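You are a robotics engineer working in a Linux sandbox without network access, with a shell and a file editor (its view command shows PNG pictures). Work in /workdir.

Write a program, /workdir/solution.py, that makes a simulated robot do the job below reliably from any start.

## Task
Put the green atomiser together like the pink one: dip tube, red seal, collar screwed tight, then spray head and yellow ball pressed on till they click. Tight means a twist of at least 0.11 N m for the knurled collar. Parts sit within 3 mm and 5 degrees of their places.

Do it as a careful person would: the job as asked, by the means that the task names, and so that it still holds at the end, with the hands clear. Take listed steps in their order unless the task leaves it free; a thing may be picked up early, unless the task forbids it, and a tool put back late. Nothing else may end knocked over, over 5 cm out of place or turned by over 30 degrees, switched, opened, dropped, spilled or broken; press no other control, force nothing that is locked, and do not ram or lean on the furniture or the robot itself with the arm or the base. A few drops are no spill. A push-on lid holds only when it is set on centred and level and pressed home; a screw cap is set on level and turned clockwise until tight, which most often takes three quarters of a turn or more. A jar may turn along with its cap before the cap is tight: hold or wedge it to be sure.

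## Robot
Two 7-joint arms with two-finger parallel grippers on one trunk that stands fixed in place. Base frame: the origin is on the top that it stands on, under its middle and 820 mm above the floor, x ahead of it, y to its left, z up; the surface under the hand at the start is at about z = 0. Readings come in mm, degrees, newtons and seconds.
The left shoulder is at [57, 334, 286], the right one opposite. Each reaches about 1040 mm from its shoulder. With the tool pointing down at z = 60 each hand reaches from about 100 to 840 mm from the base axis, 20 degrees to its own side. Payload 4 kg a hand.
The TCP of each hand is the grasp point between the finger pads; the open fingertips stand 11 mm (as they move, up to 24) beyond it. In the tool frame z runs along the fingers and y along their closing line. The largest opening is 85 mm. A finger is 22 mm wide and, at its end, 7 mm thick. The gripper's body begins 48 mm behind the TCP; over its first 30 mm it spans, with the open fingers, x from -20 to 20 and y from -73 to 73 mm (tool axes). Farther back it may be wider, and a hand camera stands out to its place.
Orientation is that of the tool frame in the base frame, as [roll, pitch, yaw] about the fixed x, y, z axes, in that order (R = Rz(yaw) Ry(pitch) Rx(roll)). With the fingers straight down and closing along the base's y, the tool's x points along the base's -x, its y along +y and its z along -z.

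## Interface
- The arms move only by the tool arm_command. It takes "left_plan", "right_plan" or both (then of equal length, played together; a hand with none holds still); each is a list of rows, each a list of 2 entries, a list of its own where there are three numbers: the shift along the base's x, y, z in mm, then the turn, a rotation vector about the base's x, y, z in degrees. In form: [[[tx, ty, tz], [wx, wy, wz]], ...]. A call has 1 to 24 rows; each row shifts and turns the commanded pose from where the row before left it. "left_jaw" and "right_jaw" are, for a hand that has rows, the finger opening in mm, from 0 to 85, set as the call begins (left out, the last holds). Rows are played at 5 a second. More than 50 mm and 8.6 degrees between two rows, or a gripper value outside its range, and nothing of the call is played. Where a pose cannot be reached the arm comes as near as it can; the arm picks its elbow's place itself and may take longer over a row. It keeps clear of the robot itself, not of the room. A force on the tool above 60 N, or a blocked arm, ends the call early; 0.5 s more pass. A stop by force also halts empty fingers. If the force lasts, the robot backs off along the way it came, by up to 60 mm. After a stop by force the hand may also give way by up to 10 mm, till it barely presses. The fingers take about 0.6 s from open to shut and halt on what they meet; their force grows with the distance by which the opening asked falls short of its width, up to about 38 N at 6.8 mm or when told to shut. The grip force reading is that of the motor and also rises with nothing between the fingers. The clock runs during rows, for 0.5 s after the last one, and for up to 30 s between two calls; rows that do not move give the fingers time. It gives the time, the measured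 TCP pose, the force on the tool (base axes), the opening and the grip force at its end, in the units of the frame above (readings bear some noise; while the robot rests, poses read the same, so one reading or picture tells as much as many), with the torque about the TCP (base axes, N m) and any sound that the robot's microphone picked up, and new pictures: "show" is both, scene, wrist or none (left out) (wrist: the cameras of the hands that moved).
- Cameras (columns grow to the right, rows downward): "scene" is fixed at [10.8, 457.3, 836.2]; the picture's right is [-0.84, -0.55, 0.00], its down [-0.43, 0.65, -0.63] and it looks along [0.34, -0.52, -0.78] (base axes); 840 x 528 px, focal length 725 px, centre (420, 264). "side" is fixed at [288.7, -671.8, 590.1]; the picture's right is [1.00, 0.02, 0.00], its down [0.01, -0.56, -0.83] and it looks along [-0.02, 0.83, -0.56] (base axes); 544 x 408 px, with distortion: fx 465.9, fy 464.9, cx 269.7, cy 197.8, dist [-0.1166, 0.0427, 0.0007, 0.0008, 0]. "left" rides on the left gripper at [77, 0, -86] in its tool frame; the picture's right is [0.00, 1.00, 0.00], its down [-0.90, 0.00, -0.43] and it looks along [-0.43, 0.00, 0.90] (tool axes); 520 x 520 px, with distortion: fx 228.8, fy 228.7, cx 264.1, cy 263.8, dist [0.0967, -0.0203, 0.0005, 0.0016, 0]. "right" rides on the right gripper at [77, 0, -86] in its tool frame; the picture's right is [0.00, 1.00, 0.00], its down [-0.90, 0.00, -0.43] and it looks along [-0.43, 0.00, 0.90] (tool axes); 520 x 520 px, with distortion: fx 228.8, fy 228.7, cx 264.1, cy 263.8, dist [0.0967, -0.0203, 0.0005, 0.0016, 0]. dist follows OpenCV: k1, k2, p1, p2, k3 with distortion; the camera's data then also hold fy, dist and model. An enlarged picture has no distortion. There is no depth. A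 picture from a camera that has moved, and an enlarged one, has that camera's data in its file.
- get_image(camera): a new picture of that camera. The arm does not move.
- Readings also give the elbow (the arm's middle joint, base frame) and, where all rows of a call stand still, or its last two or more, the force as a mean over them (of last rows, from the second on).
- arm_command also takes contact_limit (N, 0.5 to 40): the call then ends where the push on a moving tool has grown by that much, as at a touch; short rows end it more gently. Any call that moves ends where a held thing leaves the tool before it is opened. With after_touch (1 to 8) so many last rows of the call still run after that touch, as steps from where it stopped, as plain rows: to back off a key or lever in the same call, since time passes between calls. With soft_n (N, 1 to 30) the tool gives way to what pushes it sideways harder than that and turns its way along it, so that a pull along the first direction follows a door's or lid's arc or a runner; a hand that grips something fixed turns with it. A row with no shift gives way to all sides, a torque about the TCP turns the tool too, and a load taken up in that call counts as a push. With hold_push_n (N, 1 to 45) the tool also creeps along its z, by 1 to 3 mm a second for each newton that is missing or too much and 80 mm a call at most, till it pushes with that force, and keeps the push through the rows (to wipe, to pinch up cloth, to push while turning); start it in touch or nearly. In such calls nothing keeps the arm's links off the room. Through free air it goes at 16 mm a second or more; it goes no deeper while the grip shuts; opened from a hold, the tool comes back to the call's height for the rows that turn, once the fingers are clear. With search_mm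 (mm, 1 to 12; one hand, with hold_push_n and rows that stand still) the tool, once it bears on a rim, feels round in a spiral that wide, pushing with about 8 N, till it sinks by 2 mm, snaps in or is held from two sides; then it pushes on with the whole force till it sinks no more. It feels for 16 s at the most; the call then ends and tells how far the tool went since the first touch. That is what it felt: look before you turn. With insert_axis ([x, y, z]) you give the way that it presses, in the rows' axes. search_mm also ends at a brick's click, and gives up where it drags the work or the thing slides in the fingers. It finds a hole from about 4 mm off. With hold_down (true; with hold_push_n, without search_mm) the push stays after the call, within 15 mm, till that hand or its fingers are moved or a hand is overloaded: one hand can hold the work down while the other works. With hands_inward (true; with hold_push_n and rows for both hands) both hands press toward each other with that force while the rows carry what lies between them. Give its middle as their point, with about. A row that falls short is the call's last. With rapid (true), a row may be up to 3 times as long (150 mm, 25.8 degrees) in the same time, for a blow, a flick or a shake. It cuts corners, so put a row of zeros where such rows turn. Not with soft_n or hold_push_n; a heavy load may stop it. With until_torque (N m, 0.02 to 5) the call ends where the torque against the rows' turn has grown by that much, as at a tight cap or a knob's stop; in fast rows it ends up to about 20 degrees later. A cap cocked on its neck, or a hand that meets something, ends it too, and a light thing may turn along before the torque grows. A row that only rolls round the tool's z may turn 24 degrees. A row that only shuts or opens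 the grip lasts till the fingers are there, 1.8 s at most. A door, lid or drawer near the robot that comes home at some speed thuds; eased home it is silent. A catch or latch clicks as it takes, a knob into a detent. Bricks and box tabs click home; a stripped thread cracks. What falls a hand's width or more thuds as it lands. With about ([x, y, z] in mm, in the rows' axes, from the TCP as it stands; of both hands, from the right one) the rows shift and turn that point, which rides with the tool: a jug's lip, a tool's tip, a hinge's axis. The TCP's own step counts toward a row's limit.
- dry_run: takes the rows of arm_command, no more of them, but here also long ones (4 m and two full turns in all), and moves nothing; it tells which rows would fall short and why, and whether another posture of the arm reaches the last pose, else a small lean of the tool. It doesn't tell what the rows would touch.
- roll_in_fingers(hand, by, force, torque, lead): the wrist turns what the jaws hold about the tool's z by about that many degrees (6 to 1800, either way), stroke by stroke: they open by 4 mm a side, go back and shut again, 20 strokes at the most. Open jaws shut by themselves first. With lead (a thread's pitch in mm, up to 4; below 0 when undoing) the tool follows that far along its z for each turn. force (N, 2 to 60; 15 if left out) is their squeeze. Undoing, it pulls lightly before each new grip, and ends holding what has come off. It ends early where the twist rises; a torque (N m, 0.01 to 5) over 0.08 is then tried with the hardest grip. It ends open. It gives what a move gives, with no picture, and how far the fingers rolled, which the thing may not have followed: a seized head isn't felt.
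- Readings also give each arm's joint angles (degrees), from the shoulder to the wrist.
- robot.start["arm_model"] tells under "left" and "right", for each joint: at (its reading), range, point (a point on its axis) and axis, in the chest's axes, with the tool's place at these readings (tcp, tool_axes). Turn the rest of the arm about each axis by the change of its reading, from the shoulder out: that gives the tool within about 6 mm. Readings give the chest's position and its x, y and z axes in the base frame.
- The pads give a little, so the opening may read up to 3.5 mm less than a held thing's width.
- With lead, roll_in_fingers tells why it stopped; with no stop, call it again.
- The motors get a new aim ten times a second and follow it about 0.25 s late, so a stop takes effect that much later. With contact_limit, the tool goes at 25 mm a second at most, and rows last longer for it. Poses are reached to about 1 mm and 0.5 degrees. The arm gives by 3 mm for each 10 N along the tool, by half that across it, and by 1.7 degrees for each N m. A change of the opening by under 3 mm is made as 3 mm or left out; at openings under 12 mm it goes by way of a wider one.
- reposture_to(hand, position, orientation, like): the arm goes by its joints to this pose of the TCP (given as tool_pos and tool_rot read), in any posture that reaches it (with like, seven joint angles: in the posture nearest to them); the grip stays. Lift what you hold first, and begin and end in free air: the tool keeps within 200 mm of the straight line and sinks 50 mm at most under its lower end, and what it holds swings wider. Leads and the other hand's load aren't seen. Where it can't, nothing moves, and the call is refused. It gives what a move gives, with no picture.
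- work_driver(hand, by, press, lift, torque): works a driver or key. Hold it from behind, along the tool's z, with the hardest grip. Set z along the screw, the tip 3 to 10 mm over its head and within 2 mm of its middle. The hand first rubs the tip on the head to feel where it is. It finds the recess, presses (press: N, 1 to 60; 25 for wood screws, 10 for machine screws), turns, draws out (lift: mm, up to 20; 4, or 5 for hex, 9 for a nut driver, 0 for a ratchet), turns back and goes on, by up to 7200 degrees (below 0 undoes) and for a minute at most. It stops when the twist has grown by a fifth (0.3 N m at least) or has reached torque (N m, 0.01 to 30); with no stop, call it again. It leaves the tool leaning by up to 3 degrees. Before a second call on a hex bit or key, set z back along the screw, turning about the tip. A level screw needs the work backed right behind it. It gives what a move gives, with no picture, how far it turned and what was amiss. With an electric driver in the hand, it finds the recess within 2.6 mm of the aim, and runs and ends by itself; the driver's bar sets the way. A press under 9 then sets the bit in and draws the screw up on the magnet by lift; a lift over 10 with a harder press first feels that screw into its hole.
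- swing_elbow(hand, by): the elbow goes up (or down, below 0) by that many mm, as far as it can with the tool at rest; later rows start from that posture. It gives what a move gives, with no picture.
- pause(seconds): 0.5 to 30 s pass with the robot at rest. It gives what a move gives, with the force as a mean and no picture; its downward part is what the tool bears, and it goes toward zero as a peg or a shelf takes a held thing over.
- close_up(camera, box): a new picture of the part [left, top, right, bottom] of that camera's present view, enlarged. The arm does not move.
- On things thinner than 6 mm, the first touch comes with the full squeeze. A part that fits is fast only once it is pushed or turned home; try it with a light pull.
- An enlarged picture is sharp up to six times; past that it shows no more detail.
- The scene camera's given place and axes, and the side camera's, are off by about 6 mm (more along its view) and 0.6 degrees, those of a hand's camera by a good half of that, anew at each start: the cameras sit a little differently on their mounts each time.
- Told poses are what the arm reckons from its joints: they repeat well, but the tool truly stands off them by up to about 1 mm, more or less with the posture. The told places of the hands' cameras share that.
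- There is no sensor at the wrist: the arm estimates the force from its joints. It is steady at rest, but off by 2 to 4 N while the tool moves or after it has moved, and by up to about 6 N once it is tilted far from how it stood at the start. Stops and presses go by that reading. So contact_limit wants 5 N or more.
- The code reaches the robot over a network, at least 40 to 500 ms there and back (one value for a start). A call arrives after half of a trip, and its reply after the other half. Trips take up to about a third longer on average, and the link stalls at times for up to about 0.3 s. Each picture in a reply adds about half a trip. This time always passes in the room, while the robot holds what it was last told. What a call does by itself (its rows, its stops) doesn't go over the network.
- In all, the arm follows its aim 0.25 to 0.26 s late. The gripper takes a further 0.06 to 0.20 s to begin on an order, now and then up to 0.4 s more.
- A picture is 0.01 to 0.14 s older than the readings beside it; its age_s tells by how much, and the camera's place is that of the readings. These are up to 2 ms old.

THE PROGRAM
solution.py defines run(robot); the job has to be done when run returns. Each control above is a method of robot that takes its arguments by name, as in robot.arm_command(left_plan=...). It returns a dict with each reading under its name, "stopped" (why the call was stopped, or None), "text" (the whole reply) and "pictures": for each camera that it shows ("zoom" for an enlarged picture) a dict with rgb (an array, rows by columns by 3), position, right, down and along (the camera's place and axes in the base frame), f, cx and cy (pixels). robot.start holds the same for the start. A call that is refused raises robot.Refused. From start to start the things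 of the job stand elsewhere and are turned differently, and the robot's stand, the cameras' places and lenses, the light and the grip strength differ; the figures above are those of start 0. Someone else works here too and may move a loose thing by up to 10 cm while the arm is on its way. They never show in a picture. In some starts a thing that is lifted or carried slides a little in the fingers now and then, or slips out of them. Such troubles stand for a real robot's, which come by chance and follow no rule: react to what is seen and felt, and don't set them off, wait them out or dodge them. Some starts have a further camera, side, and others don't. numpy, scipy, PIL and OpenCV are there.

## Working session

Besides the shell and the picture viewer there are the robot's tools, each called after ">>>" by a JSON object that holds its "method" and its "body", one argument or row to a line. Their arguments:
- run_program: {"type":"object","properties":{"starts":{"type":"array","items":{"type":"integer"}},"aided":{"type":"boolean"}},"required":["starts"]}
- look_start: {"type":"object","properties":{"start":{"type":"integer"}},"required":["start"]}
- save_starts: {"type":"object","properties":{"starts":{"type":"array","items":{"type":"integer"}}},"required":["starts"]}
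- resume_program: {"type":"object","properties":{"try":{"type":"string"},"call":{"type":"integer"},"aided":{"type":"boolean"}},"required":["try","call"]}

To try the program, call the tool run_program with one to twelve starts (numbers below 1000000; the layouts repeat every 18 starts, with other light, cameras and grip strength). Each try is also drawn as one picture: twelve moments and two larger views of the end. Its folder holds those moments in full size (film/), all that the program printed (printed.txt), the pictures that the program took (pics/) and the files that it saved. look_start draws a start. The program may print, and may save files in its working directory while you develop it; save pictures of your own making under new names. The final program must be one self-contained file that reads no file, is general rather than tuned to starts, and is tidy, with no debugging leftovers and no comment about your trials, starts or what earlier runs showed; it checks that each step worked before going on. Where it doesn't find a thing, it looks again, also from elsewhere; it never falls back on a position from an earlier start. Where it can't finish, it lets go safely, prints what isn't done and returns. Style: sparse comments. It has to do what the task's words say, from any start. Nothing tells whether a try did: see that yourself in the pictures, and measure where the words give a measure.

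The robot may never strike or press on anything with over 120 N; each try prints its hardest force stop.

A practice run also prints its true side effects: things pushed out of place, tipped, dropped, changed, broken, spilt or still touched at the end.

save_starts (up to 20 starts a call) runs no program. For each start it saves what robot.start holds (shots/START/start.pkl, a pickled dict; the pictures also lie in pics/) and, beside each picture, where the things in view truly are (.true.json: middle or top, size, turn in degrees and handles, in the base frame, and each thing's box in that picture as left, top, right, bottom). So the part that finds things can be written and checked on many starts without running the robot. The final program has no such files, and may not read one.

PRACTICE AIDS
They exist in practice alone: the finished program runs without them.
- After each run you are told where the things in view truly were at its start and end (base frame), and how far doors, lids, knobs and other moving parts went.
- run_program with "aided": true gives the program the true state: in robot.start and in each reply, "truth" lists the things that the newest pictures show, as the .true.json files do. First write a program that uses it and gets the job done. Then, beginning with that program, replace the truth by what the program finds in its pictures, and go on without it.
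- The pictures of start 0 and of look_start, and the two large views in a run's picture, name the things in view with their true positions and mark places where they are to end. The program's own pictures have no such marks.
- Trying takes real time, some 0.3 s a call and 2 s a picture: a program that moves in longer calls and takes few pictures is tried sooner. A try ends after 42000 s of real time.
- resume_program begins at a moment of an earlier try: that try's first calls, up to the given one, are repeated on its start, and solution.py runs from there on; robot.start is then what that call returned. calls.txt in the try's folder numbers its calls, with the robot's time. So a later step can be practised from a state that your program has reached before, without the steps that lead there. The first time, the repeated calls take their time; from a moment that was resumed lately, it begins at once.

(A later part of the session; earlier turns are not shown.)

>>> {"method": "run_program", "body": {
  "starts": [8,2,15]
}}

```text
start 8: the program ran to its end; ended at 318 s after 187 calls; force stops 0; side effects: none; picture: runs/017_start8/film.png
truly, at the start (base frame, mm): dip tube middle [333.0, 169.0, 56.0], turned -89.0 degrees; neck seal middle [307.0, 243.0, 26.0], turned -89.0 degrees; knurled collar middle [222.0, 217.0, 21.0], turned -89.0 degrees; spray head middle [273.0, -137.0, 26.0], turned -89.0 degrees; squeeze ball middle [230.0, -212.0, 36.0], turned -89.0 degrees; wax warmer plug middle [630.0, 209.0, 260.0], turned -89.0 degrees; make-up lamp switch middle [635.0, -80.0, 375.0], turned to 50.0 degrees (shut 0.0, open 50.0); nail lamp button middle [524.0, -118.0, 109.0], slid to -0.0 (shut 0.0, open 3.0); toothbrush charger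 plug middle [638.0, -190.0, 260.0], turned -89.0 degrees; nail lamp plug middle [634.0, 10.0, 260.0], turned -89.0 degrees; roller heater lid middle [494.0, 372.0, 102.0], turned to -0.0 degrees (shut 0.0, open 95.0); wax heat dial middle [401.0, 145.0, 40.0], turned to 0.0 degrees (shut 0.0, open 140.0); finished pink atomiser middle [335.0, -206.0, 92.0], turned -89.0 degrees; green atomiser bottle middle [282.0, -52.0, 49.0], turned -89.0 degrees; wax warmer middle [489.0, 147.0, 38.0], turned -89.0 degrees; roller heater switch middle [425.0, 296.0, 28.0], turned to -0.0 degrees (shut 0.0, open 50.0)
truly, at the end (base frame, mm): dip tube middle [283.0, -52.0, 72.0], turned -89.0 degrees; neck seal middle [283.0, -52.0, 90.0], turned -90.0 degrees; knurled collar middle [282.0, -53.0, 86.0], turned -103.0 degrees; spray head middle [279.0, -52.0, 118.0], turned -89.0 degrees; squeeze ball middle [284.0, -53.0, 148.0], turned -89.0 degrees; lavender oil bottle pump middle [376.0, -560.0, 157.0], slid to -0.0 (shut 0.0, open 14.0); lavender oil bottle middle [382.0, -560.0, 67.0], turned -89.0 degrees; ultrasonic cleaner lid middle [471.0, 617.0, 99.0], turned to -0.0 degrees (shut 0.0, open 100.0); hot roller middle [327.0, 474.0, 30.0], turned 91.0 degrees; oil diffuser lid middle [516.0, -543.0, 108.0], turned to -0.0 degrees (shut 0.0, open 100.0); cleaner start button middle [400.0, 565.0, 25.0], slid to -0.0 (shut 0.0, open 3.0); hair dryer switch middle [321.0, 417.0, 48.0], turned to -0.0 degrees (shut 0.0, open 50.0); diffuser button middle [445.0, -544.0, 21.0], slid to -0.0 (shut 0.0, open 3.0); curling wand middle [265.0, -478.0, 18.0], turned -89.0 degrees; hair dryer middle [305.0, 383.0, 36.0], turned -89.0 degrees; ultrasonic cleaner middle [466.0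, 616.0, 48.0], turned -89.0 degrees
truly, parts that move: make-up lamp switch turns from 0 (shut) to 50 (open) degrees: 50 at the start, 50 to 50 on the way, 50 at the end; nail lamp button slides from 0 (shut) to 3 (open) mm: -0 at the start, -0 to -0 on the way, -0 at the end; roller heater lid turns from 0 (shut) to 95 (open) degrees: -0 at the start, -0 to -0 on the way, -0 at the end; wax heat dial turns from 0 (shut) to 140 (open) degrees: 0 at the start, 0 to 0 on the way, 0 at the end; roller heater switch turns from 0 (shut) to 50 (open) degrees: -0 at the start, -0 to -0 on the way, -0 at the end; lavender oil bottle pump slides from 0 (shut) to 14 (open) mm: -0 at the start, -0 to -0 on the way, -0 at the end; oil diffuser lid turns from 0 (shut) to 100 (open) degrees: -0 at the start, -0 to -0 on the way, -0 at the end; diffuser button slides from 0 (shut) to 3 (open) mm: -0 at the start, -0 to -0 on the way, -0 at the end
The atomiser is put together.

start 2: the program ran to its end; ended at 188 s after 139 calls; force stops 0; side effects: none; picture: runs/017_start2/film.png
truly, at the start (base frame, mm): dip tube middle [310.0, 241.0, 56.0], turned -77.0 degrees; neck seal middle [269.0, 309.0, 26.0], turned -77.0 degrees; knurled collar middle [192.0, 266.0, 21.0], turned -77.0 degrees; spray head middle [313.0, -71.0, 26.0], turned -77.0 degrees; squeeze ball middle [286.0, -152.0, 36.0], turned -77.0 degrees; roller heater plug middle [542.0, 565.0, 260.0], turned -77.0 degrees; wax warmer plug middle [593.0, 341.0, 260.0], turned -77.0 degrees; hair dryer plug middle [524.0, 643.0, 260.0], turned -77.0 degrees; roller heater lid middle [426.0, 473.0, 102.0], turned to -0.0 degrees (shut 0.0, open 95.0); make-up lamp switch middle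 [657.0, 58.0, 375.0], turned to 50.0 degrees (shut 0.0, open 50.0); nail lamp button middle [554.0, -1.0, 109.0], slid to -0.0 (shut 0.0, open 3.0); wax warmer cord middle [576.0, 349.0, 83.0]; roller heater cord middle [525.0, 571.0, 82.0]; green atomiser bottle middle [305.0, 15.0, 49.0], turned -77.0 degrees; nail lamp plug middle [637.0, 146.0, 260.0], turned -77.0 degrees; ring box middle [619.0, -85.0, 497.0], turned -76.0 degrees
truly, at the end (base frame, mm): dip tube middle [305.0, 14.0, 72.0], turned -77.0 degrees; neck seal middle [305.0, 15.0, 90.0], turned -77.0 degrees; knurled collar middle [192.0, 266.0, 21.0], turned -77.0 degrees; spray head middle [313.0, -71.0, 26.0], turned -77.0 degrees; squeeze ball middle [286.0, -152.0, 36.0], turned -77.0 degrees; roller heater lid middle [426.0, 473.0, 102.0], turned to -0.0 degrees (shut 0.0, open 95.0); lavender oil bottle pump middle [499.0, -464.0, 157.0], slid to -0.0 (shut 0.0, open 14.0); roller heater plug middle [542.0, 565.0, 260.0], turned -77.0 degrees; hair dryer switch middle [248.0, 482.0, 48.0], turned to -0.0 degrees (shut 0.0, open 50.0); ultrasonic cleaner lid middle [354.0, 708.0, 99.0], turned to -0.0 degrees (shut 0.0, open 100.0); hair dryer plug middle [524.0, 643.0, 260.0], turned -77.0 degrees; hot roller middle [243.0, 539.0, 30.0], turned 103.0 degrees; hair dryer cord middle [441.0, 626.0, 56.0]; cleaner start button middle [295.0, 643.0, 25.0], slid to -0.0 (shut 0.0, open 3.0); roller heater middle [427.0, 473.0, 35.0], turned -77.0 degrees; roller heater cord middle [525.0, 571.0, 82.0]
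truly, parts that move: roller heater lid turns from 0 (shut) to 95 (open) degrees: -0 at the start, -0 to -0 on the way, -0 at the end; make-up lamp switch turns from 0 (shut) to 50 (open) degrees: 50 at the start, 50 to 50 on the way, 50 at the end; nail lamp button slides from 0 (shut) to 3 (open) mm: -0 at the start, -0 to -0 on the way, -0 at the end; lavender oil bottle pump slides from 0 (shut) to 14 (open) mm: -0 at the start, -0 to -0 on the way, -0 at the end; curling wand switch turns from 0 (shut) to 50 (open) degrees: -0 at the start, -0 to -0 on the way, -0 at the end; wax heat dial turns from 0 (shut) to 140 (open) degrees: 0 at the start, 0 to 0 on the way, 0 at the end; diffuser button slides from 0 (shut) to 3 (open) mm: -0 at the start, -0 to -0 on the way, -0 at the end; hair dryer switch turns from 0 (shut) to 50 (open) degrees: -0 at the start, -0 to -0 on the way, -0 at the end
the fingers met something beside the collar; trying again
the fingers met something beside the collar; trying again
the fingers met something beside the collar; trying again
the fingers met something beside the collar; trying again
Stopped: too many tries. Not done: collar, spray head, ball.

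start 15: the program ran to its end; ended at 91 s after 58 calls; force stops 0; side effects: none; picture: runs/017_start15/film.png
truly, at the start (base frame, mm): dip tube middle [381.0, 83.0, 56.0], turned -100.0 degrees; neck seal middle [369.0, 161.0, 26.0], turned -100.0 degrees; knurled collar middle [281.0, 151.0, 21.0], turned -100.0 degrees; spray head middle [264.0, -206.0, 26.0], turned -100.0 degrees; squeeze ball middle [208.0, -271.0, 36.0], turned -100.0 degrees; ring box middle [541.0, -337.0, 497.0], turned -98.0 degrees; ring box lid middle [540.0, -337.0, 519.0], turned to -0.0 degrees (shut 0.0, open 115.0); wax warmer plug middle [680.0, 66.0, 260.0], turned -100.0 degrees; toothbrush charger plug middle [611.0, -328.0, 260.0], turned -100.0 degrees; wax heat dial middle [443.0, 47.0, 40.0], turned to 0.0 degrees (shut 0.0, open 140.0); wax warmer middle [530.0, 32.0, 38.0], turned -100.0 degrees; roller heater lid middle [578.0, 252.0, 102.0], turned to -0.0 degrees (shut 0.0, open 95.0); nail lamp button middle [513.0, -234.0, 109.0], slid to -0.0 (shut 0.0, open 3.0); curling wand plug middle [596.0, -416.0, 260.0], turned -100.0 degrees; roller heater switch middle [496.0, 190.0, 28.0], turned to -0.0 degrees (shut 0.0, open 50.0); nail lamp plug middle [646.0, -131.0, 260.0], turned -100.0 degrees
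truly, at the end (base frame, mm): dip tube middle [381.0, 83.0, 56.0], turned -100.0 degrees; neck seal middle [369.0, 161.0, 26.0], turned -100.0 degrees; knurled collar middle [281.0, 151.0, 21.0], turned -100.0 degrees; spray head middle [264.0, -206.0, 26.0], turned -100.0 degrees; squeeze ball middle [208.0, -271.0, 36.0], turned -100.0 degrees; lavender oil bottle pump middle [284.0, -641.0, 157.0], slid to -0.0 (shut 0.0, open 14.0); oil diffuser lid middle [425.0, -650.0, 108.0], turned to -0.0 degrees (shut 0.0, open 100.0); lavender oil bottle middle [290.0, -642.0, 67.0], turned -100.0 degrees; diffuser button middle [354.0, -638.0, 21.0], slid to -0.0 (shut 0.0, open 3.0); sprung minus contact middle [428.0, -489.0, 24.0], slid to -0.0 (shut 0.0, open 4.0); oil diffuser plug middle [561.0, -613.0, 260.0], turned -100.0 degrees; rechargeable cell middle [307.0, -458.0, 8.0], turned -80.0 degrees; curling wand switch middle [204.0, -439.0, 44.0], turned to -0.0 degrees (shut 0.0, open 50.0); oil diffuser middle [422.0, -650.0, 45.0], turned -100.0 degrees; battery charger middle [441.0, -491.0, 14.0], turned -100.0 degrees; curling wand middle [191.0, -538.0, 18.0], turned -100.0 degrees
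truly, parts that move: ring box lid turns from 0 (shut) to 115 (open) degrees: -0 at the start, -0 to -0 on the way, -0 at the end; wax heat dial turns from 0 (shut) to 140 (open) degrees: 0 at the start, 0 to 0 on the way, 0 at the end; roller heater lid turns from 0 (shut) to 95 (open) degrees: -0 at the start, -0 to -0 on the way, -0 at the end; nail lamp button slides from 0 (shut) to 3 (open) mm: -0 at the start, -0 to -0 on the way, -0 at the end; roller heater switch turns from 0 (shut) to 50 (open) degrees: -0 at the start, -0 to -0 on the way, -0 at the end; lavender oil bottle pump slides from 0 (shut) to 14 (open) mm: -0 at the start, -0 to -0 on the way, -0 at the end; oil diffuser lid turns from 0 (shut) to 100 (open) degrees: -0 at the start, -0 to -0 on the way, -0 at the end; diffuser button slides from 0 (shut) to 3 (open) mm: -0 at the start, -0 to -0 on the way, -0 at the end
Stopped: the dip tube was not found. Not done: dip tube, seal, collar, spray head, ball.
```

```bash
cd /workdir && cat main.py
```

```text
"""Puts the green atomiser together: dip tube, seal, collar, spray head, ball.

Parts are spotted by colour with the hand cameras and then measured by fitting their outlines.
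"""
import re
from collections import namedtuple

import cv2
import numpy as np
from scipy.optimize import least_squares
from scipy.spatial.transform import Rotation

UP = np.array([0.0, 0.0, 1.0])
STILL = np.zeros(3)
LEVEL = np.array([1.0, 1.0, 0.0])
TABLE_Z, BOARD_Z, TRAVEL_Z = 0.0, 12.0, 215.0
LOOKOUTS = ((330, 150), (330, -100), (260, 20), (380, -30))
MAX_PUSH = 48.0
COLLAR_TORQUE = 0.2
RIM, SIDE = 1, 2

Fit = namedtuple("Fit", "at axis support")


class Retry(Exception):
    """The step went wrong in a way that a fresh start on it can mend."""


class Unfinished(Exception):
    """The job cannot go on."""


def turn(vector):
    return Rotation.from_rotvec(vector, degrees=True).as_matrix()


def spin_between(first, second):
    return Rotation.from_matrix(second @ first.T).as_rotvec(degrees=True)


def pointing_down(yaw):
    return turn(UP * yaw) @ np.diag([-1.0, 1.0, -1.0])


def upright_to(axis):
    cross = np.cross(UP, axis)
    sine = np.linalg.norm(cross)
    return np.eye(3) if sine < 1e-9 else turn(cross / sine * np.degrees(np.arctan2(sine, axis[2])))


def lean(axis):
    return np.degrees(np.arccos(np.clip(axis[2], -1, 1)))


def apart(a, b):
    return float(np.hypot(a[0] - b[0], a[1] - b[1]))


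def at_height(point, z):
    return np.array([point[0], point[1], z], float)


def grid(span, step, first=(1, 0, 0), second=(0, 1, 0)):
    ticks = np.arange(-span, span + step / 2, step)
    return (ticks[:, None, None] * np.array(first) + ticks[None, :, None] * np.array(second)).reshape(-1, 3)


def tip_reach(gap):
    """How far the fingertips stand beyond the TCP at this opening."""
    return np.sqrt(57.1 ** 2 - (gap / 2 - 4.9) ** 2) - 32.5


class Shape:
    """A body of revolution: corners (radius, height, which of their edges show)."""

    def __init__(self, corners, roughness=1.0):
        corners = np.array(corners, float)
        self.profile, self.shows, self.roughness = corners[:, :2], corners[:, 2].astype(int), roughness
        self.radius, self.top = self.profile.max(0)
        self.bottom = self.profile[:, 1].min()

    def contains(self, points):
        r, z = np.hypot(points[..., 0], points[..., 1]), points[..., 2]
        inside = np.zeros(r.shape, bool)
        for (r0, z0), (r1, z1) in zip(self.profile, np.roll(self.profile, -1, 0)):
            if z0 != z1:
                inside ^= ((z0 > z) != (z1 > z)) & (r < r0 + (z - z0) * (r1 - r0) / (z1 - z0))
        return inside

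    def outline(self, eye, step):
        """Points and tangents of the edges seen from eye, in the body's frame."""
        rows = []
        bearing, distance = np.arctan2(eye[1], eye[0]), np.hypot(eye[0], eye[1])
        for (r, z), (r1, z1), shows in zip(self.profile, np.roll(self.profile, -1, 0), self.shows):
            if shows & RIM:
                for a in np.linspace(0, 2 * np.pi, max(12, int(2 * np.pi * r / step)), endpoint=False):
                    rows.append((r * np.cos(a), r * np.sin(a), z, -np.sin(a), np.cos(a), 0))
            if shows & SIDE:
                dr, dz = r1 - r, z1 - z
                cosine = (dz * r + dr * (eye[2] - z)) / (dz * distance + 1e-9)
                if abs(cosine) >= 1:
                    continue
                count = max(1, int(np.hypot(dr, dz) / step))
                for a in (bearing + np.arccos(cosine), bearing - np.arccos(cosine)):
                    c, s = np.cos(a), np.sin(a)
                    for t in (np.arange(count) + 0.5) / count:
                        rows.append(((r + t * dr) * c, (r + t * dr) * s, z + t * dz, dr * c, dr * s, dz))
        rows = np.array(rows)
        points, tangents = rows[:, :3], rows[:, 3:]
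        sight = eye - points
        sight /= np.linalg.norm(sight, axis=1, keepdims=True)
        hidden = self.contains(points[:, None] + sight[:, None] * np.arange(0.6, 60, 0.5)[:, None]).any(1)
        tangents /= np.linalg.norm(tangents, axis=1, keepdims=True)
        return points[~hidden], tangents[~hidden]


class Oval(Shape):
    """An ellipsoid on a cylindrical foot."""

    def __init__(self, foot, radius, middle, half_length, roughness):
        arc = [(radius * np.cos(a), middle + half_length * np.sin(a), 0) for a in np.radians(np.linspace(-62, 90, 20))]
        super().__init__([(0, 0, 0), (foot, 0, RIM | SIDE), (foot, arc[0][1], 0)] + arc, roughness)
        self.middle, self.halves = UP * middle, np.array([radius, radius, half_length])

    def outline(self, eye, step):
        points, tangents = super().outline(eye, step)
        eye = (eye - self.middle) / self.halves
        distance = np.linalg.norm(eye)
        first, second = upright_to(eye / distance).T[:2]
        a = np.linspace(0, 2 * np.pi, int(2 * np.pi * self.radius / step), endpoint=False)[:, None]
        circle = eye / distance ** 2 + np.sqrt(1 - distance ** -2) * (np.cos(a) * first + np.sin(a) * second)
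        along = (np.cos(a) * second - np.sin(a) * first) * self.halves
        return (np.vstack([points, circle * self.halves + self.middle]),
                np.vstack([tangents, along / np.linalg.norm(along, axis=1, keepdims=True)]))


PUMP = [(9.5, 0, RIM | SIDE), (9.5, 2, RIM), (6, 2, SIDE), (6, 16.5, SIDE), (5, 18, RIM), (3, 18, SIDE),
        (3, 26.3, SIDE), (2.1, 27.8, RIM), (0, 27.8, 0)]
NOZZLE, NOZZLE_Z = Shape([(0, 9, 0), (2.75, 9, SIDE), (2.75, 14, SIDE), (1.5, 17, RIM), (0, 17, 0)]), 14.0

# patch: colour, height, inner and outer radius by which it is spotted; rests: heights at which it may wait;
# seat: its height when fitted; entry: it has found its way in once this low; width, tips: how it is gripped;
# shoulder: height and jaw opening for a push from above; whole: its shape with what shows only in the hand.
Part = namedtuple("Part", "name shape patch rests seat entry width tips shoulder clicks whole",
                  defaults=(0, 0, 0, None, False, None))

BOTTLE = Part("bottle", Shape([(10.5, -9, 0), (10.5, 0, RIM), (6.95, 0, RIM), (5.45, -1.5, RIM), (5.45, -9, 0)]),
              ("green", 55, 0, 28), rests=(86,), seat=86)
TUBE = Part("dip tube", Shape([(0, 0, 0)] + PUMP), ("white", 74, 0, 8), rests=(70,), seat=86, entry=88,
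            width=12, tips=4, whole=Shape([(0, -56, 0), (2, -56, RIM | SIDE), (2, 0, 0)] + PUMP))
SEAL = Part("seal", Shape([(6.55, 0, 0), (9.8, 0, RIM | SIDE), (9.8, 4, RIM), (6.55, 4, RIM)]),
            ("red", 27, 6, 10), rests=(24, BOARD_Z, TABLE_Z), seat=88, entry=103.4, width=19.7, tips=-0.3,
            shoulder=(4, 14))
COLLAR = Part("collar", Shape([(6.75, 0, 0), (15.05, 0, RIM | SIDE), (15.05, 17, RIM), (6.75, 17, RIM)]),
              ("yellow", 25, 7, 15), rests=(BOARD_Z, TABLE_Z), seat=77.2, entry=84.8, width=30, tips=3)
HEAD = Part("spray head", Shape([(0, 0, 0), (8.97, 0, RIM | SIDE), (8.97, 17, RIM | SIDE), (6.97, 19, RIM),
                                 (3, 19, SIDE), (3, 26, SIDE), (2, 27.5, RIM), (0, 27.5, 0)]),
            ("yellow", 26, 0, 9), rests=(BOARD_Z, TABLE_Z), seat=104, entry=112.4, width=18, tips=2,
            shoulder=(19, 0), clicks=True)
BALL = Part("ball", Oval(6.9, 16.5, 28.5, 20.1, roughness=2.5), ("yellow", 40, 0, 16), rests=(BOARD_Z, TABLE_Z),
            seat=123, entry=128, width=31, tips=19, shoulder=(48, 0), clicks=True)
STEPS = (TUBE, SEAL, COLLAR, HEAD, BALL)


def colours(rgb):
    logs = np.log(rgb.astype(np.float32) + 4)
    warm, gold = logs[..., 0] - logs[..., 1], logs[..., 1] - logs[..., 2]
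    lit = rgb.max(-1) > 35
    return {"green": lit & (warm < -0.2) & (gold > 0.2),
            "red": lit * np.clip((warm - 0.25) / 0.35, 0, 1) * (warm > gold) * (gold > 0.1),
            "yellow": lit & (warm > 0.05) & (gold > warm + 0.33),
            "white": (rgb.max(-1) > 70) & (np.abs(warm) < 0.22) & (np.abs(gold) < 0.36),
            "wood": np.clip(gold, 0, 0.45) * (warm < 0.33) * (gold < 0.8)}


def ring_mean(mask, inner, outer):
    ticks = np.arange(-int(outer), int(outer) + 1)
    radius = np.hypot(*np.meshgrid(ticks, ticks))
    kernel = ((radius >= inner) & (radius <= outer)).astype(np.float32)
    return cv2.filter2D(mask.astype(np.float32), -1, kernel / kernel.sum(), borderType=cv2.BORDER_CONSTANT)


class View:
    """An undistorted picture with the camera's corrected pose."""

    def __init__(self, picture, tool_at, tool_axes, mount):
        self.rgb = picture["rgb"]
        self.focal = picture["f"]
        self.centre = np.array([picture["cx"], picture["cy"]]) - 0.5
        self.tool_at, self.tool_axes = tool_at, tool_axes
        self.told_eye = np.array(picture["position"], float)
        self.told_axes = Rotation.from_matrix(
            np.column_stack([picture["right"], picture["down"], picture["along"]])).as_matrix()
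        self.correct(mount)
        self.prepare()

    def correct(self, mount):
        self.eye = self.told_eye + self.tool_axes @ mount[:3]
        self.axes = turn(self.tool_axes @ mount[3:]) @ self.told_axes

    def prepare(self):
        self.tones = cv2.GaussianBlur(np.sqrt(self.rgb.astype(np.float32) + 8) * 16, (0, 0), 0.8)
        gx = cv2.Sobel(self.tones, cv2.CV_32F, 1, 0) / 8
        gy = cv2.Sobel(self.tones, cv2.CV_32F, 0, 1) / 8
        xx, xy, yy = (cv2.GaussianBlur((a * b).sum(2), (0, 0), 1.2) for a, b in ((gx, gx), (gx, gy), (gy, gy)))
        self.directions = np.dstack([xx - yy, 2 * xy]) / (xx + yy + 16)[..., None]

    def project(self, points):
        local = (points - self.eye) @ self.axes
        return self.centre + self.focal * local[..., :2] / local[..., 2:]

    def spot(self, part):
        """Places on the bench that have the part's colour and size, with their scores."""
        colour, z, inner, outer = part.patch
        xs, ys = np.meshgrid(np.arange(90.0, 490), np.arange(-400.0, 430))
        points = np.dstack([xs, ys, np.full_like(xs, z)])
        masks = colours(cv2.remap(self.rgb, self.project(points).astype(np.float32), None, cv2.INTER_LINEAR))
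        score = ring_mean(masks[colour], inner, outer)
        if colour == "white":
            centre, block, beyond = (ring_mean(masks["wood"], *band) for band in ((0, 8), (11, 18), (26, 45)))
            score *= 8 * (block - np.maximum(centre, beyond))
        else:
            score -= ring_mean(masks[colour], 1.1 * outer + 2, 1.1 * outer + 8)
            if inner:
                score -= 0.3 * ring_mean(masks[colour], 0, inner - 2)
        score *= 0.3 + 0.7 * ring_mean(masks["white"], outer + 15, outer + 30)
        found = []
        while len(found) < 4 and score.max() > 0.15:
            best = np.unravel_index(score.argmax(), score.shape)
            found.append((float(score[best]), points[best]))
            score[np.hypot(xs - xs[best], ys - ys[best]) < 25] = 0
        return found

    def outline(self, shape, at, axis, step, keep=None):
        frame = upright_to(axis)
        points, tangents = shape.outline((self.eye - at) @ frame, step)
        points, tangents = points @ frame.T + at, tangents @ frame.T
        kept = slice(None) if keep is None else keep(points)
        return points[kept], tangents[kept]

    def normals(self, points, tangents):
        pixels = self.project(points)
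        along = self.project(points + 0.1 * tangents) - pixels
        along /= np.linalg.norm(along, axis=-1, keepdims=True) + 1e-12
        return pixels, np.stack([-along[..., 1], along[..., 0]], -1)

    def edges(self, points, tangents, reach):
        """The strongest edge near each outline point: its pixel, normal and weight."""
        pixels, normals = self.normals(points, tangents)
        steps = np.arange(-reach - 1, reach + 1.01, 0.5)
        along = normals[:, ::-1] * [1, -1]
        tones = 0
        for shift in (-2, 0, 2):
            samples = (pixels + shift * along)[:, None] + normals[:, None] * steps[:, None]
            tones = tones + cv2.remap(self.tones, samples.astype(np.float32), None, cv2.INTER_LINEAR,
                                      borderMode=cv2.BORDER_REPLICATE) / 3
        slope = np.linalg.norm(tones[:, 2:] - tones[:, :-2], axis=2)
        before, middle, after, steps = slope[:, :-2], slope[:, 1:-1], slope[:, 2:], steps[2:-2]
        merit = np.sqrt(middle) * np.exp(-(steps / reach) ** 2) * ((middle >= after) & (middle > before))
        best = np.arange(len(pixels)), merit.argmax(1)
        bend = np.minimum(before[best] - 2 * middle[best] + after[best], -1e-6)
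        offset = steps[best[1]] + 0.25 * (before[best] - after[best]) / bend
        framed = ((pixels > 3) & (pixels < np.array(self.rgb.shape[1::-1]) - 4)).all(1)
        weight = np.clip((middle[best] - 2) / 5, 0, 1) * (merit[best] > 0) * framed
        return pixels + normals * np.where(weight > 0, offset, 0)[:, None], normals, weight

    def search(self, shape, guess, offsets, axis=UP, keep=None):
        """The score and place, among guess plus offsets, where the picture's edges run best along the outline."""
        points, tangents = self.outline(shape, guess, axis, 1.0, keep)
        normals = self.normals(points, tangents)[1]
        wanted = np.column_stack([normals[:, 0] ** 2 - normals[:, 1] ** 2, 2 * normals[:, 0] * normals[:, 1]])
        field = self.directions if shape.roughness == 1 else cv2.GaussianBlur(self.directions, (0, 0), shape.roughness)
        scores = []
        for batch in np.array_split(offsets, len(offsets) // 4000 + 1):
            samples = self.project(points + batch[:, None]).astype(np.float32)
            scores.append((cv2.remap(field, samples, None, cv2.INTER_LINEAR) * wanted).sum(2).mean(1))
        scores = np.concatenate(scores)
        return float(scores.max()), guess + offsets[scores.argmax()]

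    def refine(self, shape, at, axis=UP, height=None, z_slack=0.1, lean_slack=0.1, keep=None):
        """Fits the body's pose; height and axis are expected within their slacks."""
        height = at[2] if height is None else height
        frame = upright_to(axis)
        pose = np.r_[at, 0.0, 0.0]
        for reach in np.array([6, 4, 3, 2, 2]) * shape.roughness:
            tilt = frame @ turn([pose[3], pose[4], 0])
            points, tangents = self.outline(shape, pose[:3], tilt[:, 2], 0.7, keep)
            found, normals, weight = self.edges(points, tangents, reach)
            local = (points - pose[:3]) @ tilt

            def misses(q):
                moved = local @ (frame @ turn([q[3], q[4], 0])).T + q[:3]
                return ((self.project(moved) - found) * normals).sum(1)

            for _ in range(3):
                trust = 0.3 / shape.roughness * weight / np.sqrt(1 + (misses(pose) * 4 / reach) ** 2)
                pose = least_squares(
                    lambda q: np.r_[trust * misses(q), (q[2] - height) / z_slack, q[3:] / lean_slack,
                                    (q[:2] - at[:2]) / 10],
                    pose, method="lm", max_nfev=30).x
        support = float(np.mean((np.abs(misses(pose)) < 1.2 * shape.roughness) * weight))
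< truncated lines 303-427 >
...s @ offset) * LEVEL
            if np.linalg.norm(miss) < within:
                break
            self.play([(gain * miss + 4 * UP, STILL), (-4 * UP, STILL)])

    def ceiling(self, point):
        return min(TRAVEL_Z, np.sqrt(max(715 ** 2 - apart(point, self.shoulder) ** 2, 150 ** 2)) - 23)

    def travel(self, point, yaw=None, z=None, **options):
        """Goes up, then across to stand over point."""
        if self.aim[2] < self.ceiling(self.aim) - 2:
            self.move(at_height(self.aim, self.ceiling(self.aim)))
        yaw = self.easy_yaw(point) if yaw is None else yaw
        if abs(yaw - self.yaw) > 170:
            self.roll_to((yaw + self.yaw) / 2)
        goal = at_height(point, z or self.ceiling(point))
        self.move(goal, pointing_down(yaw), **options)
        return np.linalg.norm(self.at - goal) < 8

    def park(self):
        place = np.array([330.0, 540.0 * self.sign, 240.0])
        if apart(self.at, place) > 20:
            self.travel(place, self.sign * 70, place[2])

    def look(self, point, radius):
        """A close picture of what lies within radius of point."""
        local = ((point - self.at) @ self.axes - self.lens_at - self.mount[:3]) @ self.lens_axes
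        flat = local[:2] / local[2]
        k1, k2 = self.lens.get("dist", np.zeros(5))[:2]
        flat *= 1 + k1 * (flat @ flat) + k2 * (flat @ flat) ** 2
        centre = np.array([self.lens["cx"], self.lens["cy"]]) + self.lens["f"] * flat
        size = np.array(self.lens["rgb"].shape[1::-1])
        half = int(np.clip(self.lens["f"] * radius / local[2], size[0] / 12 + 1, size.min() / 2))
        u, v = np.clip(centre, half, size - half).astype(int).tolist()
        reply = self.robot.close_up(camera=self.side, box=[u - half, v - half, u + half, v + half])
        return View(reply["pictures"]["zoom"], self.at, self.axes, self.mount)

    def calibrate(self, neck):
        """Looks at the bare neck from several sides to find both it and the camera's true mount."""
        shape, sights = BOTTLE.shape, []
        for yaw, distance in ((-10, 210), (-10, 125), (60, 125), (130, 125), (60, 200)):
            axes = pointing_down(self.sign * yaw)
            self.move(neck - axes @ (self.lens_at + distance * self.lens_axes[:, 2]), axes)
            view = self.look(neck, 32)
            fit = view.refine(shape, view.search(shape, neck, grid(16, 0.3))[1], z_slack=5)
            if fit.support < 0.5:
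                raise Retry("the bottle is no longer where it was")
            points, tangents = view.outline(shape, fit.at, UP, 1.0)
            sights.append((view, points - fit.at, *view.edges(points, tangents, 2)))

        def misses(q):
            rows = [q[:3] / 3, q[3:6] / 0.35, [(q[8] - BOTTLE.seat) / 0.1]]
            for view, points, found, normals, weight in sights:
                view.correct(q[:6])
                rows.append(0.15 * weight * ((view.project(points + q[6:]) - found) * normals).sum(1))
            return np.concatenate(rows)

        best = least_squares(misses, np.r_[np.zeros(6), neck], loss="soft_l1")
        if np.mean(np.abs(best.fun)) > 0.15 * 4:
            raise Retry("the views of the bottle disagree")
        self.mount = best.x[:6]
        return best.x[6:]

    def past_fingers(self, points):
        """Which points the hand's camera sees without a finger in front of or right beside them."""
        local, lens = (points - self.at) @ self.axes, self.lens_at + self.mount[:3]
        beyond = local[:, 2] - tip_reach(self.gap)
        crossing = local[:, 0] + (lens[0] - local[:, 0]) * beyond / (local[:, 2] - lens[2])
        return (np.abs(local[:, 1]) < self.gap / 2 - 0.7) | ((beyond > 0) & (crossing > 11.5))

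    def check_load(self):
        """Measures anew how the held part sits in the fingers."""
        shape = self.load.whole or self.load.shape
        guess, axis = self.load_at, self.axes @ self.hold.axis
        view = self.look(guess + axis * (shape.top + shape.bottom / 2) / 2, 38)
        offsets = grid(8, 0.3, self.axes[:, 0], self.axes[:, 2])
        tries = []
        for tilt in (0, -3, 3, -7, 7, -12, 12, -18, 18):
            tilted = turn(self.axes[:, 1] * tilt) @ axis
            score, at = view.search(shape, guess, offsets, tilted, self.past_fingers)
            tries.append((score - 0.004 * abs(tilt), at, tilted))
        _, at, axis = max(tries, key=lambda entry: entry[0])
        fit = view.refine(shape, at, axis, guess[2], z_slack=2.5, lean_slack=2.5, keep=self.past_fingers)
        if fit.support > 0.45:
            self.hold = Fit((fit.at - self.at) @ self.axes, fit.axis @ self.axes, fit.support)

    def bring(self, goal, **options):
        """Moves the held part to goal, setting it upright if it leans in the fingers."""
        axes, axis = self.aim_axes, self.aim_axes @ self.hold.axis
        if lean(axis) > (1.2 if self.load.whole else 3):
            axes = upright_to(axis).T @ axes
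        return self.move(goal - axes @ self.hold.at, axes, **options)

    def press(self, lowest):
        """Pushes straight down in small steps, and eases off again; tells whether something clicked."""
        line, start, steer, clicked = self.at, self.aim, STILL, False
        while not clicked and self.push < MAX_PUSH and self.at[2] > lowest and self.at[2] - self.aim[2] < 32:
            steer = 0.5 * steer + 0.75 * (line - self.at) * LEVEL
            reply = self.move(at_height(start + steer, self.aim[2] - 2))
            clicked = bool(re.search(r"heard:.*(snap|click)", reply["text"]))
            if reply["stopped"]:
                break
        reply = self.move(at_height(start, self.at[2]))
        return clicked or bool(re.search(r"heard:.*(snap|click)", reply["text"]))

    def release(self):
        part, self.load = self.load, None
        self.set_jaw(part.width + 14)


class Job:
    def __init__(self, robot):
        state = dict(robot.start)
        self.arms = [Arm(robot, side, state) for side in ("left", "right")]
        self.overviews, self.stack = [], [BOTTLE]
        self.centre = self.taken_from = None

    def use(self, arm):
        for other in self.arms:
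            if other is not arm:
                other.park()
        self.arm = arm

    def survey(self, lookouts):
        for lookout in lookouts:
            self.arm.travel(lookout, z=270, jaw=None if self.arm.load else 85)
            self.overviews.append(self.arm.look(at_height(lookout, 30) - [30, 0, 0], 260))

    def sightings(self, part):
        """Likely places of the part: from the pictures so far, then from fresh ones taken elsewhere."""
        for lookouts, count in (((), 1), (LOOKOUTS[:2], 3), (LOOKOUTS[2:], 4)):
            if lookouts:
                self.overviews = []
                self.survey(lookouts)
            places = []
            for _, place in sorted((entry for view in self.overviews for entry in view.spot(part)),
                                   key=lambda entry: -entry[0]):
                fitted = part.name != BOTTLE.name and apart(place, self.centre) < 45
                if not fitted and all(apart(place, other) > 22 for other in places):
                    places.append(place)
            yield from places[:count]

    def find(self, part, either_hand=True):
        """Brings a hand over the part; gives its place and the picture that shows it."""
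        for place in self.sightings(part):
            if either_hand:
                self.use(min(self.arms, key=lambda arm: abs(apart(place, arm.shoulder) - 480)))
            if self.arm.travel(place):
                guess = at_height(place, part.rests[0])
                view = self.arm.look(guess + UP * part.shape.top / 2, 50)
                fit = view.standing(part.shape, guess, 25, part.rests)
                if fit.support > 0.5:
                    return fit.at, view
        raise Unfinished(f"the {part.name} was not found")

    def prepare(self):
        self.use(self.arms[0])
        self.survey(LOOKOUTS[:2])
        for arm in self.arms:
            self.use(arm)
            self.persist(self.calibrate)

    def calibrate(self):
        self.centre = self.arm.calibrate(self.find(BOTTLE, either_hand=False)[0])

    def sight_stack(self):
        """Stands over the bottle and measures where its topmost part is."""
        arm, last = self.arm, self.stack[-1]
        guess = at_height(self.centre, last.seat)
        fit = arm.look(guess + UP * last.shape.top / 2, 32).standing(last.shape, guess, 5, (last.seat,))
        self.centre = fit.at
        if fit.support < 0.4:
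            self.centre = self.find(BOTTLE._replace(shape=last.shape, rests=(last.seat,)), either_hand=False)[0]
        return self.centre

    def pick(self, part):
        at, view = self.find(part)
        arm = self.arm
        yaw = arm.yaw
        if part is HEAD:
            yaw = view.nozzle_bearing(at) - 180
        arm.travel(at, yaw, jaw=part.width + 14)
        arm.move(at + UP * (part.shape.top + 34))
        fit = arm.look(at + UP * part.shape.top / 2, 32).standing(part.shape, at, 6, part.rests)
        if fit.support < 0.45:
            raise Retry(f"the {part.name} is no longer where it was")
        grip = fit.at + UP * (part.tips + tip_reach(part.width))
        arm.align(STILL, grip, 0.5)
        arm.descend(arm.at[2] - grip[2], step=5)
        if arm.at[2] > grip[2] + 2.5:
            raise Retry(f"the fingers met something beside the {part.name}")
        arm.set_jaw(0)
        if abs(arm.gap - part.width) > 3:
            arm.set_jaw(part.width + 14)
            raise Retry(f"the fingers did not close on the {part.name}")
        arm.load, arm.hold = part, Fit(((fit.at - arm.at) @ arm.axes) * [1, 0, 1], UP @ arm.axes, 1.0)
        self.taken_from = fit.at
        arm.rise(20 - (part.whole or part.shape).bottom, step=10)
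        return yaw

    def set_on(self, part, yaw):
        """Lowers the held part onto the bottle until it has found its way in."""
        arm = self.arm
        clear = max(done.seat + done.shape.top for done in self.stack) + 5 - (part.whole or part.shape).bottom
        for nudge in (0, 0, 1.5, -1.5):
            arm.travel(self.centre, yaw)
            goal = self.sight_stack() + nudge * arm.axes[:, 0]
            arm.bring(at_height(goal, clear + 8))
            arm.check_load()
            arm.bring(at_height(goal, clear))
            arm.align(arm.hold.at, goal, 0.4)
            arm.descend(arm.load_at[2] - part.seat + 2)
            if arm.load_at[2] < part.entry:
                return
            arm.rise(clear - arm.load_at[2], step=10)
        raise Unfinished(f"the {part.name} would not go on")

    def height_of(self, part):
        """Lifts the open hand off the part on the bottle and measures how high that sits."""
        arm, shape = self.arm, part.shape
        seat = at_height(self.centre, part.seat)
        arm.move(at_height(arm.aim, max(part.entry + shape.top, 114) + 34), step=15)
        view = arm.look(seat + UP * (shape.top + part.entry - part.seat) / 2, 34)
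        heights = np.arange(-2, part.entry - part.seat + 3, 0.3)
        offsets = (grid(1.2, 0.3)[:, None] + heights[:, None] * UP).reshape(-1, 3)
        fit = view.refine(shape, view.search(shape, seat, offsets)[1], z_slack=3)
        if fit.support < 0.35:
            raise Retry(f"the {part.name} is not on the bottle")
        return fit.at[2]

    def drop_in(self, part):
        self.arm.release()
        if self.height_of(part) > part.seat + 2:
            raise Unfinished(f"the {part.name} is not all the way in")

    def press_on(self, part):
        arm = self.arm
        beyond = 2.5 if part.clicks else 0.6
        clicked = arm.press(arm.at[2] - arm.load_at[2] + part.seat - beyond)
        arm.release()
        shoulder, jaw = part.shoulder
        for pushes_left in (2, 1, 0):
            height = self.height_of(part)
            if height < part.seat + 2 * part.shape.roughness and (clicked or not part.clicks):
                return
            if pushes_left:
                reach = shoulder + tip_reach(jaw)
                arm.move(at_height(self.centre, arm.aim[2]), pointing_down(arm.yaw))
                arm.align(STILL, self.centre, 0.4)
                arm.descend(arm.at[2] - height - reach - 3.5)
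                arm.set_jaw(jaw)
                clicked |= arm.press(part.seat + reach - 3)
                arm.rise(2, jaw=part.width + 14)
        raise Unfinished(f"the {part.name} did not go home")

    def screw_down(self, part):
        arm = self.arm
        yaw, pivot = arm.yaw, arm.axes @ arm.hold.at
        arm.play([(STILL, STILL)] * 3, hold_push_n=6)
        arm.play([(STILL, -15 * UP)] * 8, hold_push_n=6, about=pivot.tolist())
        grip = arm.load_at[2] + part.tips + tip_reach(part.width)
        arm.aim = arm.at - UP * arm.push / 3
        arm.release()
        arm.move(at_height(self.centre, grip), pointing_down(arm.yaw))
        stalls = 0
        for _ in range(8):
            reply = arm.call("roll_in_fingers", hand=arm.side, by=500, force=20, torque=COLLAR_TORQUE, lead=2)
            stalled = "torque" in (reply["stopped"] or "")
            stalls = stalls + 1 if stalled and reply["fingers rolled"] < 15 else int(stalled)
            if stalls == 2:
                break
        arm.aim, arm.aim_axes = arm.at, arm.axes
        arm.rise(45)
        arm.roll_to(yaw)
        if stalls < 2 or self.height_of(part) > part.seat + 1.5:
            raise Unfinished(f"the {part.name} is not tight")

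    def fit(self, part):
        self.set_on(part, self.pick(part))
        fasten = self.screw_down if part is COLLAR else self.press_on if part.shoulder else self.drop_in
        fasten(part)
        self.stack.append(part)

    def persist(self, step, *arguments):
        for _ in range(4):
            try:
                return step(*arguments)
            except Retry as trouble:
                print(f"{trouble}; trying again")
                self.overviews = []
        raise Unfinished("too many tries")

    def finish(self):
        """Puts back whatever is still held and takes the hands clear."""
        arm = self.arm
        try:
            if arm.load:
                arm.travel(self.taken_from)
                arm.bring(self.taken_from + UP * (20 - (arm.load.whole or arm.load.shape).bottom))
                arm.descend(arm.load_at[2] - self.taken_from[2] + 2)
                arm.release()
        except Retry as trouble:
            print(trouble)
        arm.move(at_height(arm.aim, max(arm.aim[2], arm.ceiling(arm.aim))))
        arm.park()


def run(robot):
    job = Job(robot)
    try:
        job.prepare()
        for part in STEPS:
            job.persist(job.fit, part)
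        print("The atomiser is put together.")
    except (Unfinished, robot.Refused) as trouble:
        print(f"Stopped: {trouble}. Not done: {', '.join(part.name for part in STEPS[len(job.stack) - 1:])}.")
    job.finish()
```

```bash
cd /workdir && cat dev2.py && cat lg.sh && cat sheet.py && ls runs | tail -20
```

```text
import pickle, builtins
np.set_printoptions(precision=2, suppress=True, linewidth=170)
_log = open('log.txt', 'w')
def log(*a): builtins.print(*a, file=_log); _log.flush()
def print(*a): builtins.print(*a); log('>>>', *a)
_n = [0, 0]
def truth(o):
    t = o['truth']; t = t['things'] if isinstance(t, dict) else t
    return {x['name']: x for x in t}
def short(o):
    if 'truth' not in o: return ''
    return '; '.join(f"{k[-6:]} {[int(c) for c in t['centre']]} y{t.get('yaw'):.0f} t{t.get('tilt')}" for k, t in truth(o).items() if k in ('dip tube', 'neck seal', 'knurled collar', 'spray head', 'squeeze ball', 'green atomiser bottle'))
_call = Arm.call
def call(self, control, **a):
    o = _call(self, control, **a); h = self.side; _n[1] += 1
    extra = [l[:150] for l in o['text'].split('\n') if not l.startswith(('left_', 'right_', 't:', 'chest', 'truth', 'left joints allow', 'right joints allow', 'stopped'))]
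    opts = {k.replace(h + '_', '').replace('contact_limit', 'cl'): v for k, v in a.items() if not k.endswith('_plan') and k not in ('hand', 'about')}
    r = o[h + '_tool_rot']; tilt = f' tilt{(r[0] % 360 - 180):.1f},{r[1]:.1f}' if max(abs(r[0] % 360 - 180), abs(r[1])) > 0.8 else ''
    stop = (o['stopped'] or '')
    log(f"#{_n[1]} {o['t']:.0f}s", h[0], '' if control == 'arm_command' else control[:4], opts or '', o[h+'_tool_pos'], f'y{self.yaw:.0f}{tilt}', 'F', [round(x) for x in o[h+'_force']], 'gap', o[h+'_finger_gap'], 'TOUCH' if 'changed by as much' in stop else stop[:200], extra or '', '  J', [round(x) for x in o[h+'_joint angles']], [round(x) for x in o[h+'_elbow']])
    return o
Arm.call = call
_look = Arm.look
def look(self, point, radius):
    v = _look(self, point, radius); _n[0] += 1; _n[1] += 1; v.n = _n[0]
    pickle.dump({k: x for k, x in v.__dict__.items() if k not in ('tones', 'directions')} | dict(gap=self.gap, point=point, side=self.side), open(f'view{v.n:03d}.pkl', 'wb'))
    cv2.imwrite(f'fit{v.n:03d}.jpg', v.rgb[..., ::-1])
    return v
Arm.look = look
_refine = View.refine
def refine(self, shape, at, *a, **k):
    f = _refine(self, shape, at, *a, **k)
    name = ([p.name for p in (BOTTLE,) + STEPS if shape in (p.shape, p.whole)] + ['?'])[0]
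    log(f'   fit v{getattr(self, "n", 0)} {name}', f.at, 'tool', (f.at - self.tool_at) @ self.tool_axes, f'lean {np.degrees(f.axis @ self.tool_axes)[:2].round(1)} sup {f.support:.2f}', 'HELD' if k.get('keep') else f"zs{k.get('z_slack', 0)}")
    im = self.rgb[..., ::-1].copy()
    for u in self.project(self.outline(shape, f.at, f.axis, 1.2, k.get('keep'))[0]):
        cv2.circle(im, tuple(np.round(u * 8).astype(int).tolist()), 6, (255, 0, 0), -1, cv2.LINE_AA, 3)
    cv2.putText(im, f'{getattr(self, "n", 0)} {f.support:.2f}', (5, 25), 0, .9, (255, 255, 0), 2)
    cv2.imwrite(f'fit{getattr(self, "n", 0):03d}.jpg', im)
    return f
View.refine = refine
_spot = View.spot
def spot(self, part):
    r = _spot(self, part); log(f'   spot v{self.n} {part.name}', [(round(s, 2), int(p[0]), int(p[1])) for s, p in r]); return r
View.spot = spot
_cal = Arm.calibrate
def cal(self, neck):
    r = _cal(self, neck); log('   MOUNT', self.side, self.mount.round(3).tolist(), r.round(2).tolist()); return r
Arm.calibrate = cal
for _m in ('pick', 'set_on', 'drop_in', 'press_on', 'screw_down'):
    def _wrap(f, m):
        def g(self, part, *a):
            log('==', m, part.name, *a); return f(self, part, *a)
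        return g
    setattr(Job, _m, _wrap(getattr(Job, _m), _m))
#!/bin/bash
# lg.sh NNN [j]
if [ "$2" = j ]; then cat runs/$1*/log.txt; else sed -E 's/  J \[.*//' runs/$1*/log.txt; fi | sed -E "s/, /,/g; s/  +/ /g; s/\[ /[/g; s/'//g"
import sys,glob,cv2,numpy as np
d=glob.glob(f'runs/{sys.argv[1]}*')[0]
a=sys.argv[2:]; size=400; cols=5
if a and a[0].startswith('s'): size=int(a[0][1:]); cols=max(1,1600//size); a=a[1:]
fs=[f'{d}/fit{int(n):03d}.jpg' for n in a] if a else sorted(glob.glob(d+'/fit*.jpg'))
ims=[cv2.resize(cv2.imread(f),(size,size),interpolation=cv2.INTER_AREA) for f in fs]
cols=min(cols,len(ims))
while len(ims)%cols: ims.append(np.zeros_like(ims[0]))
cv2.imwrite('v/a.png',np.vstack([np.hstack(ims[i:i+cols]) for i in range(0,len(ims),cols)]))
002_start8
003_start8
004_start8
005_start8
006_start8
007_start8
008_start8
009_start8
010_start8
011_start8
012_start8
013_start8
014_start8
015_start8
017_start15
017_start2
017_start8
```

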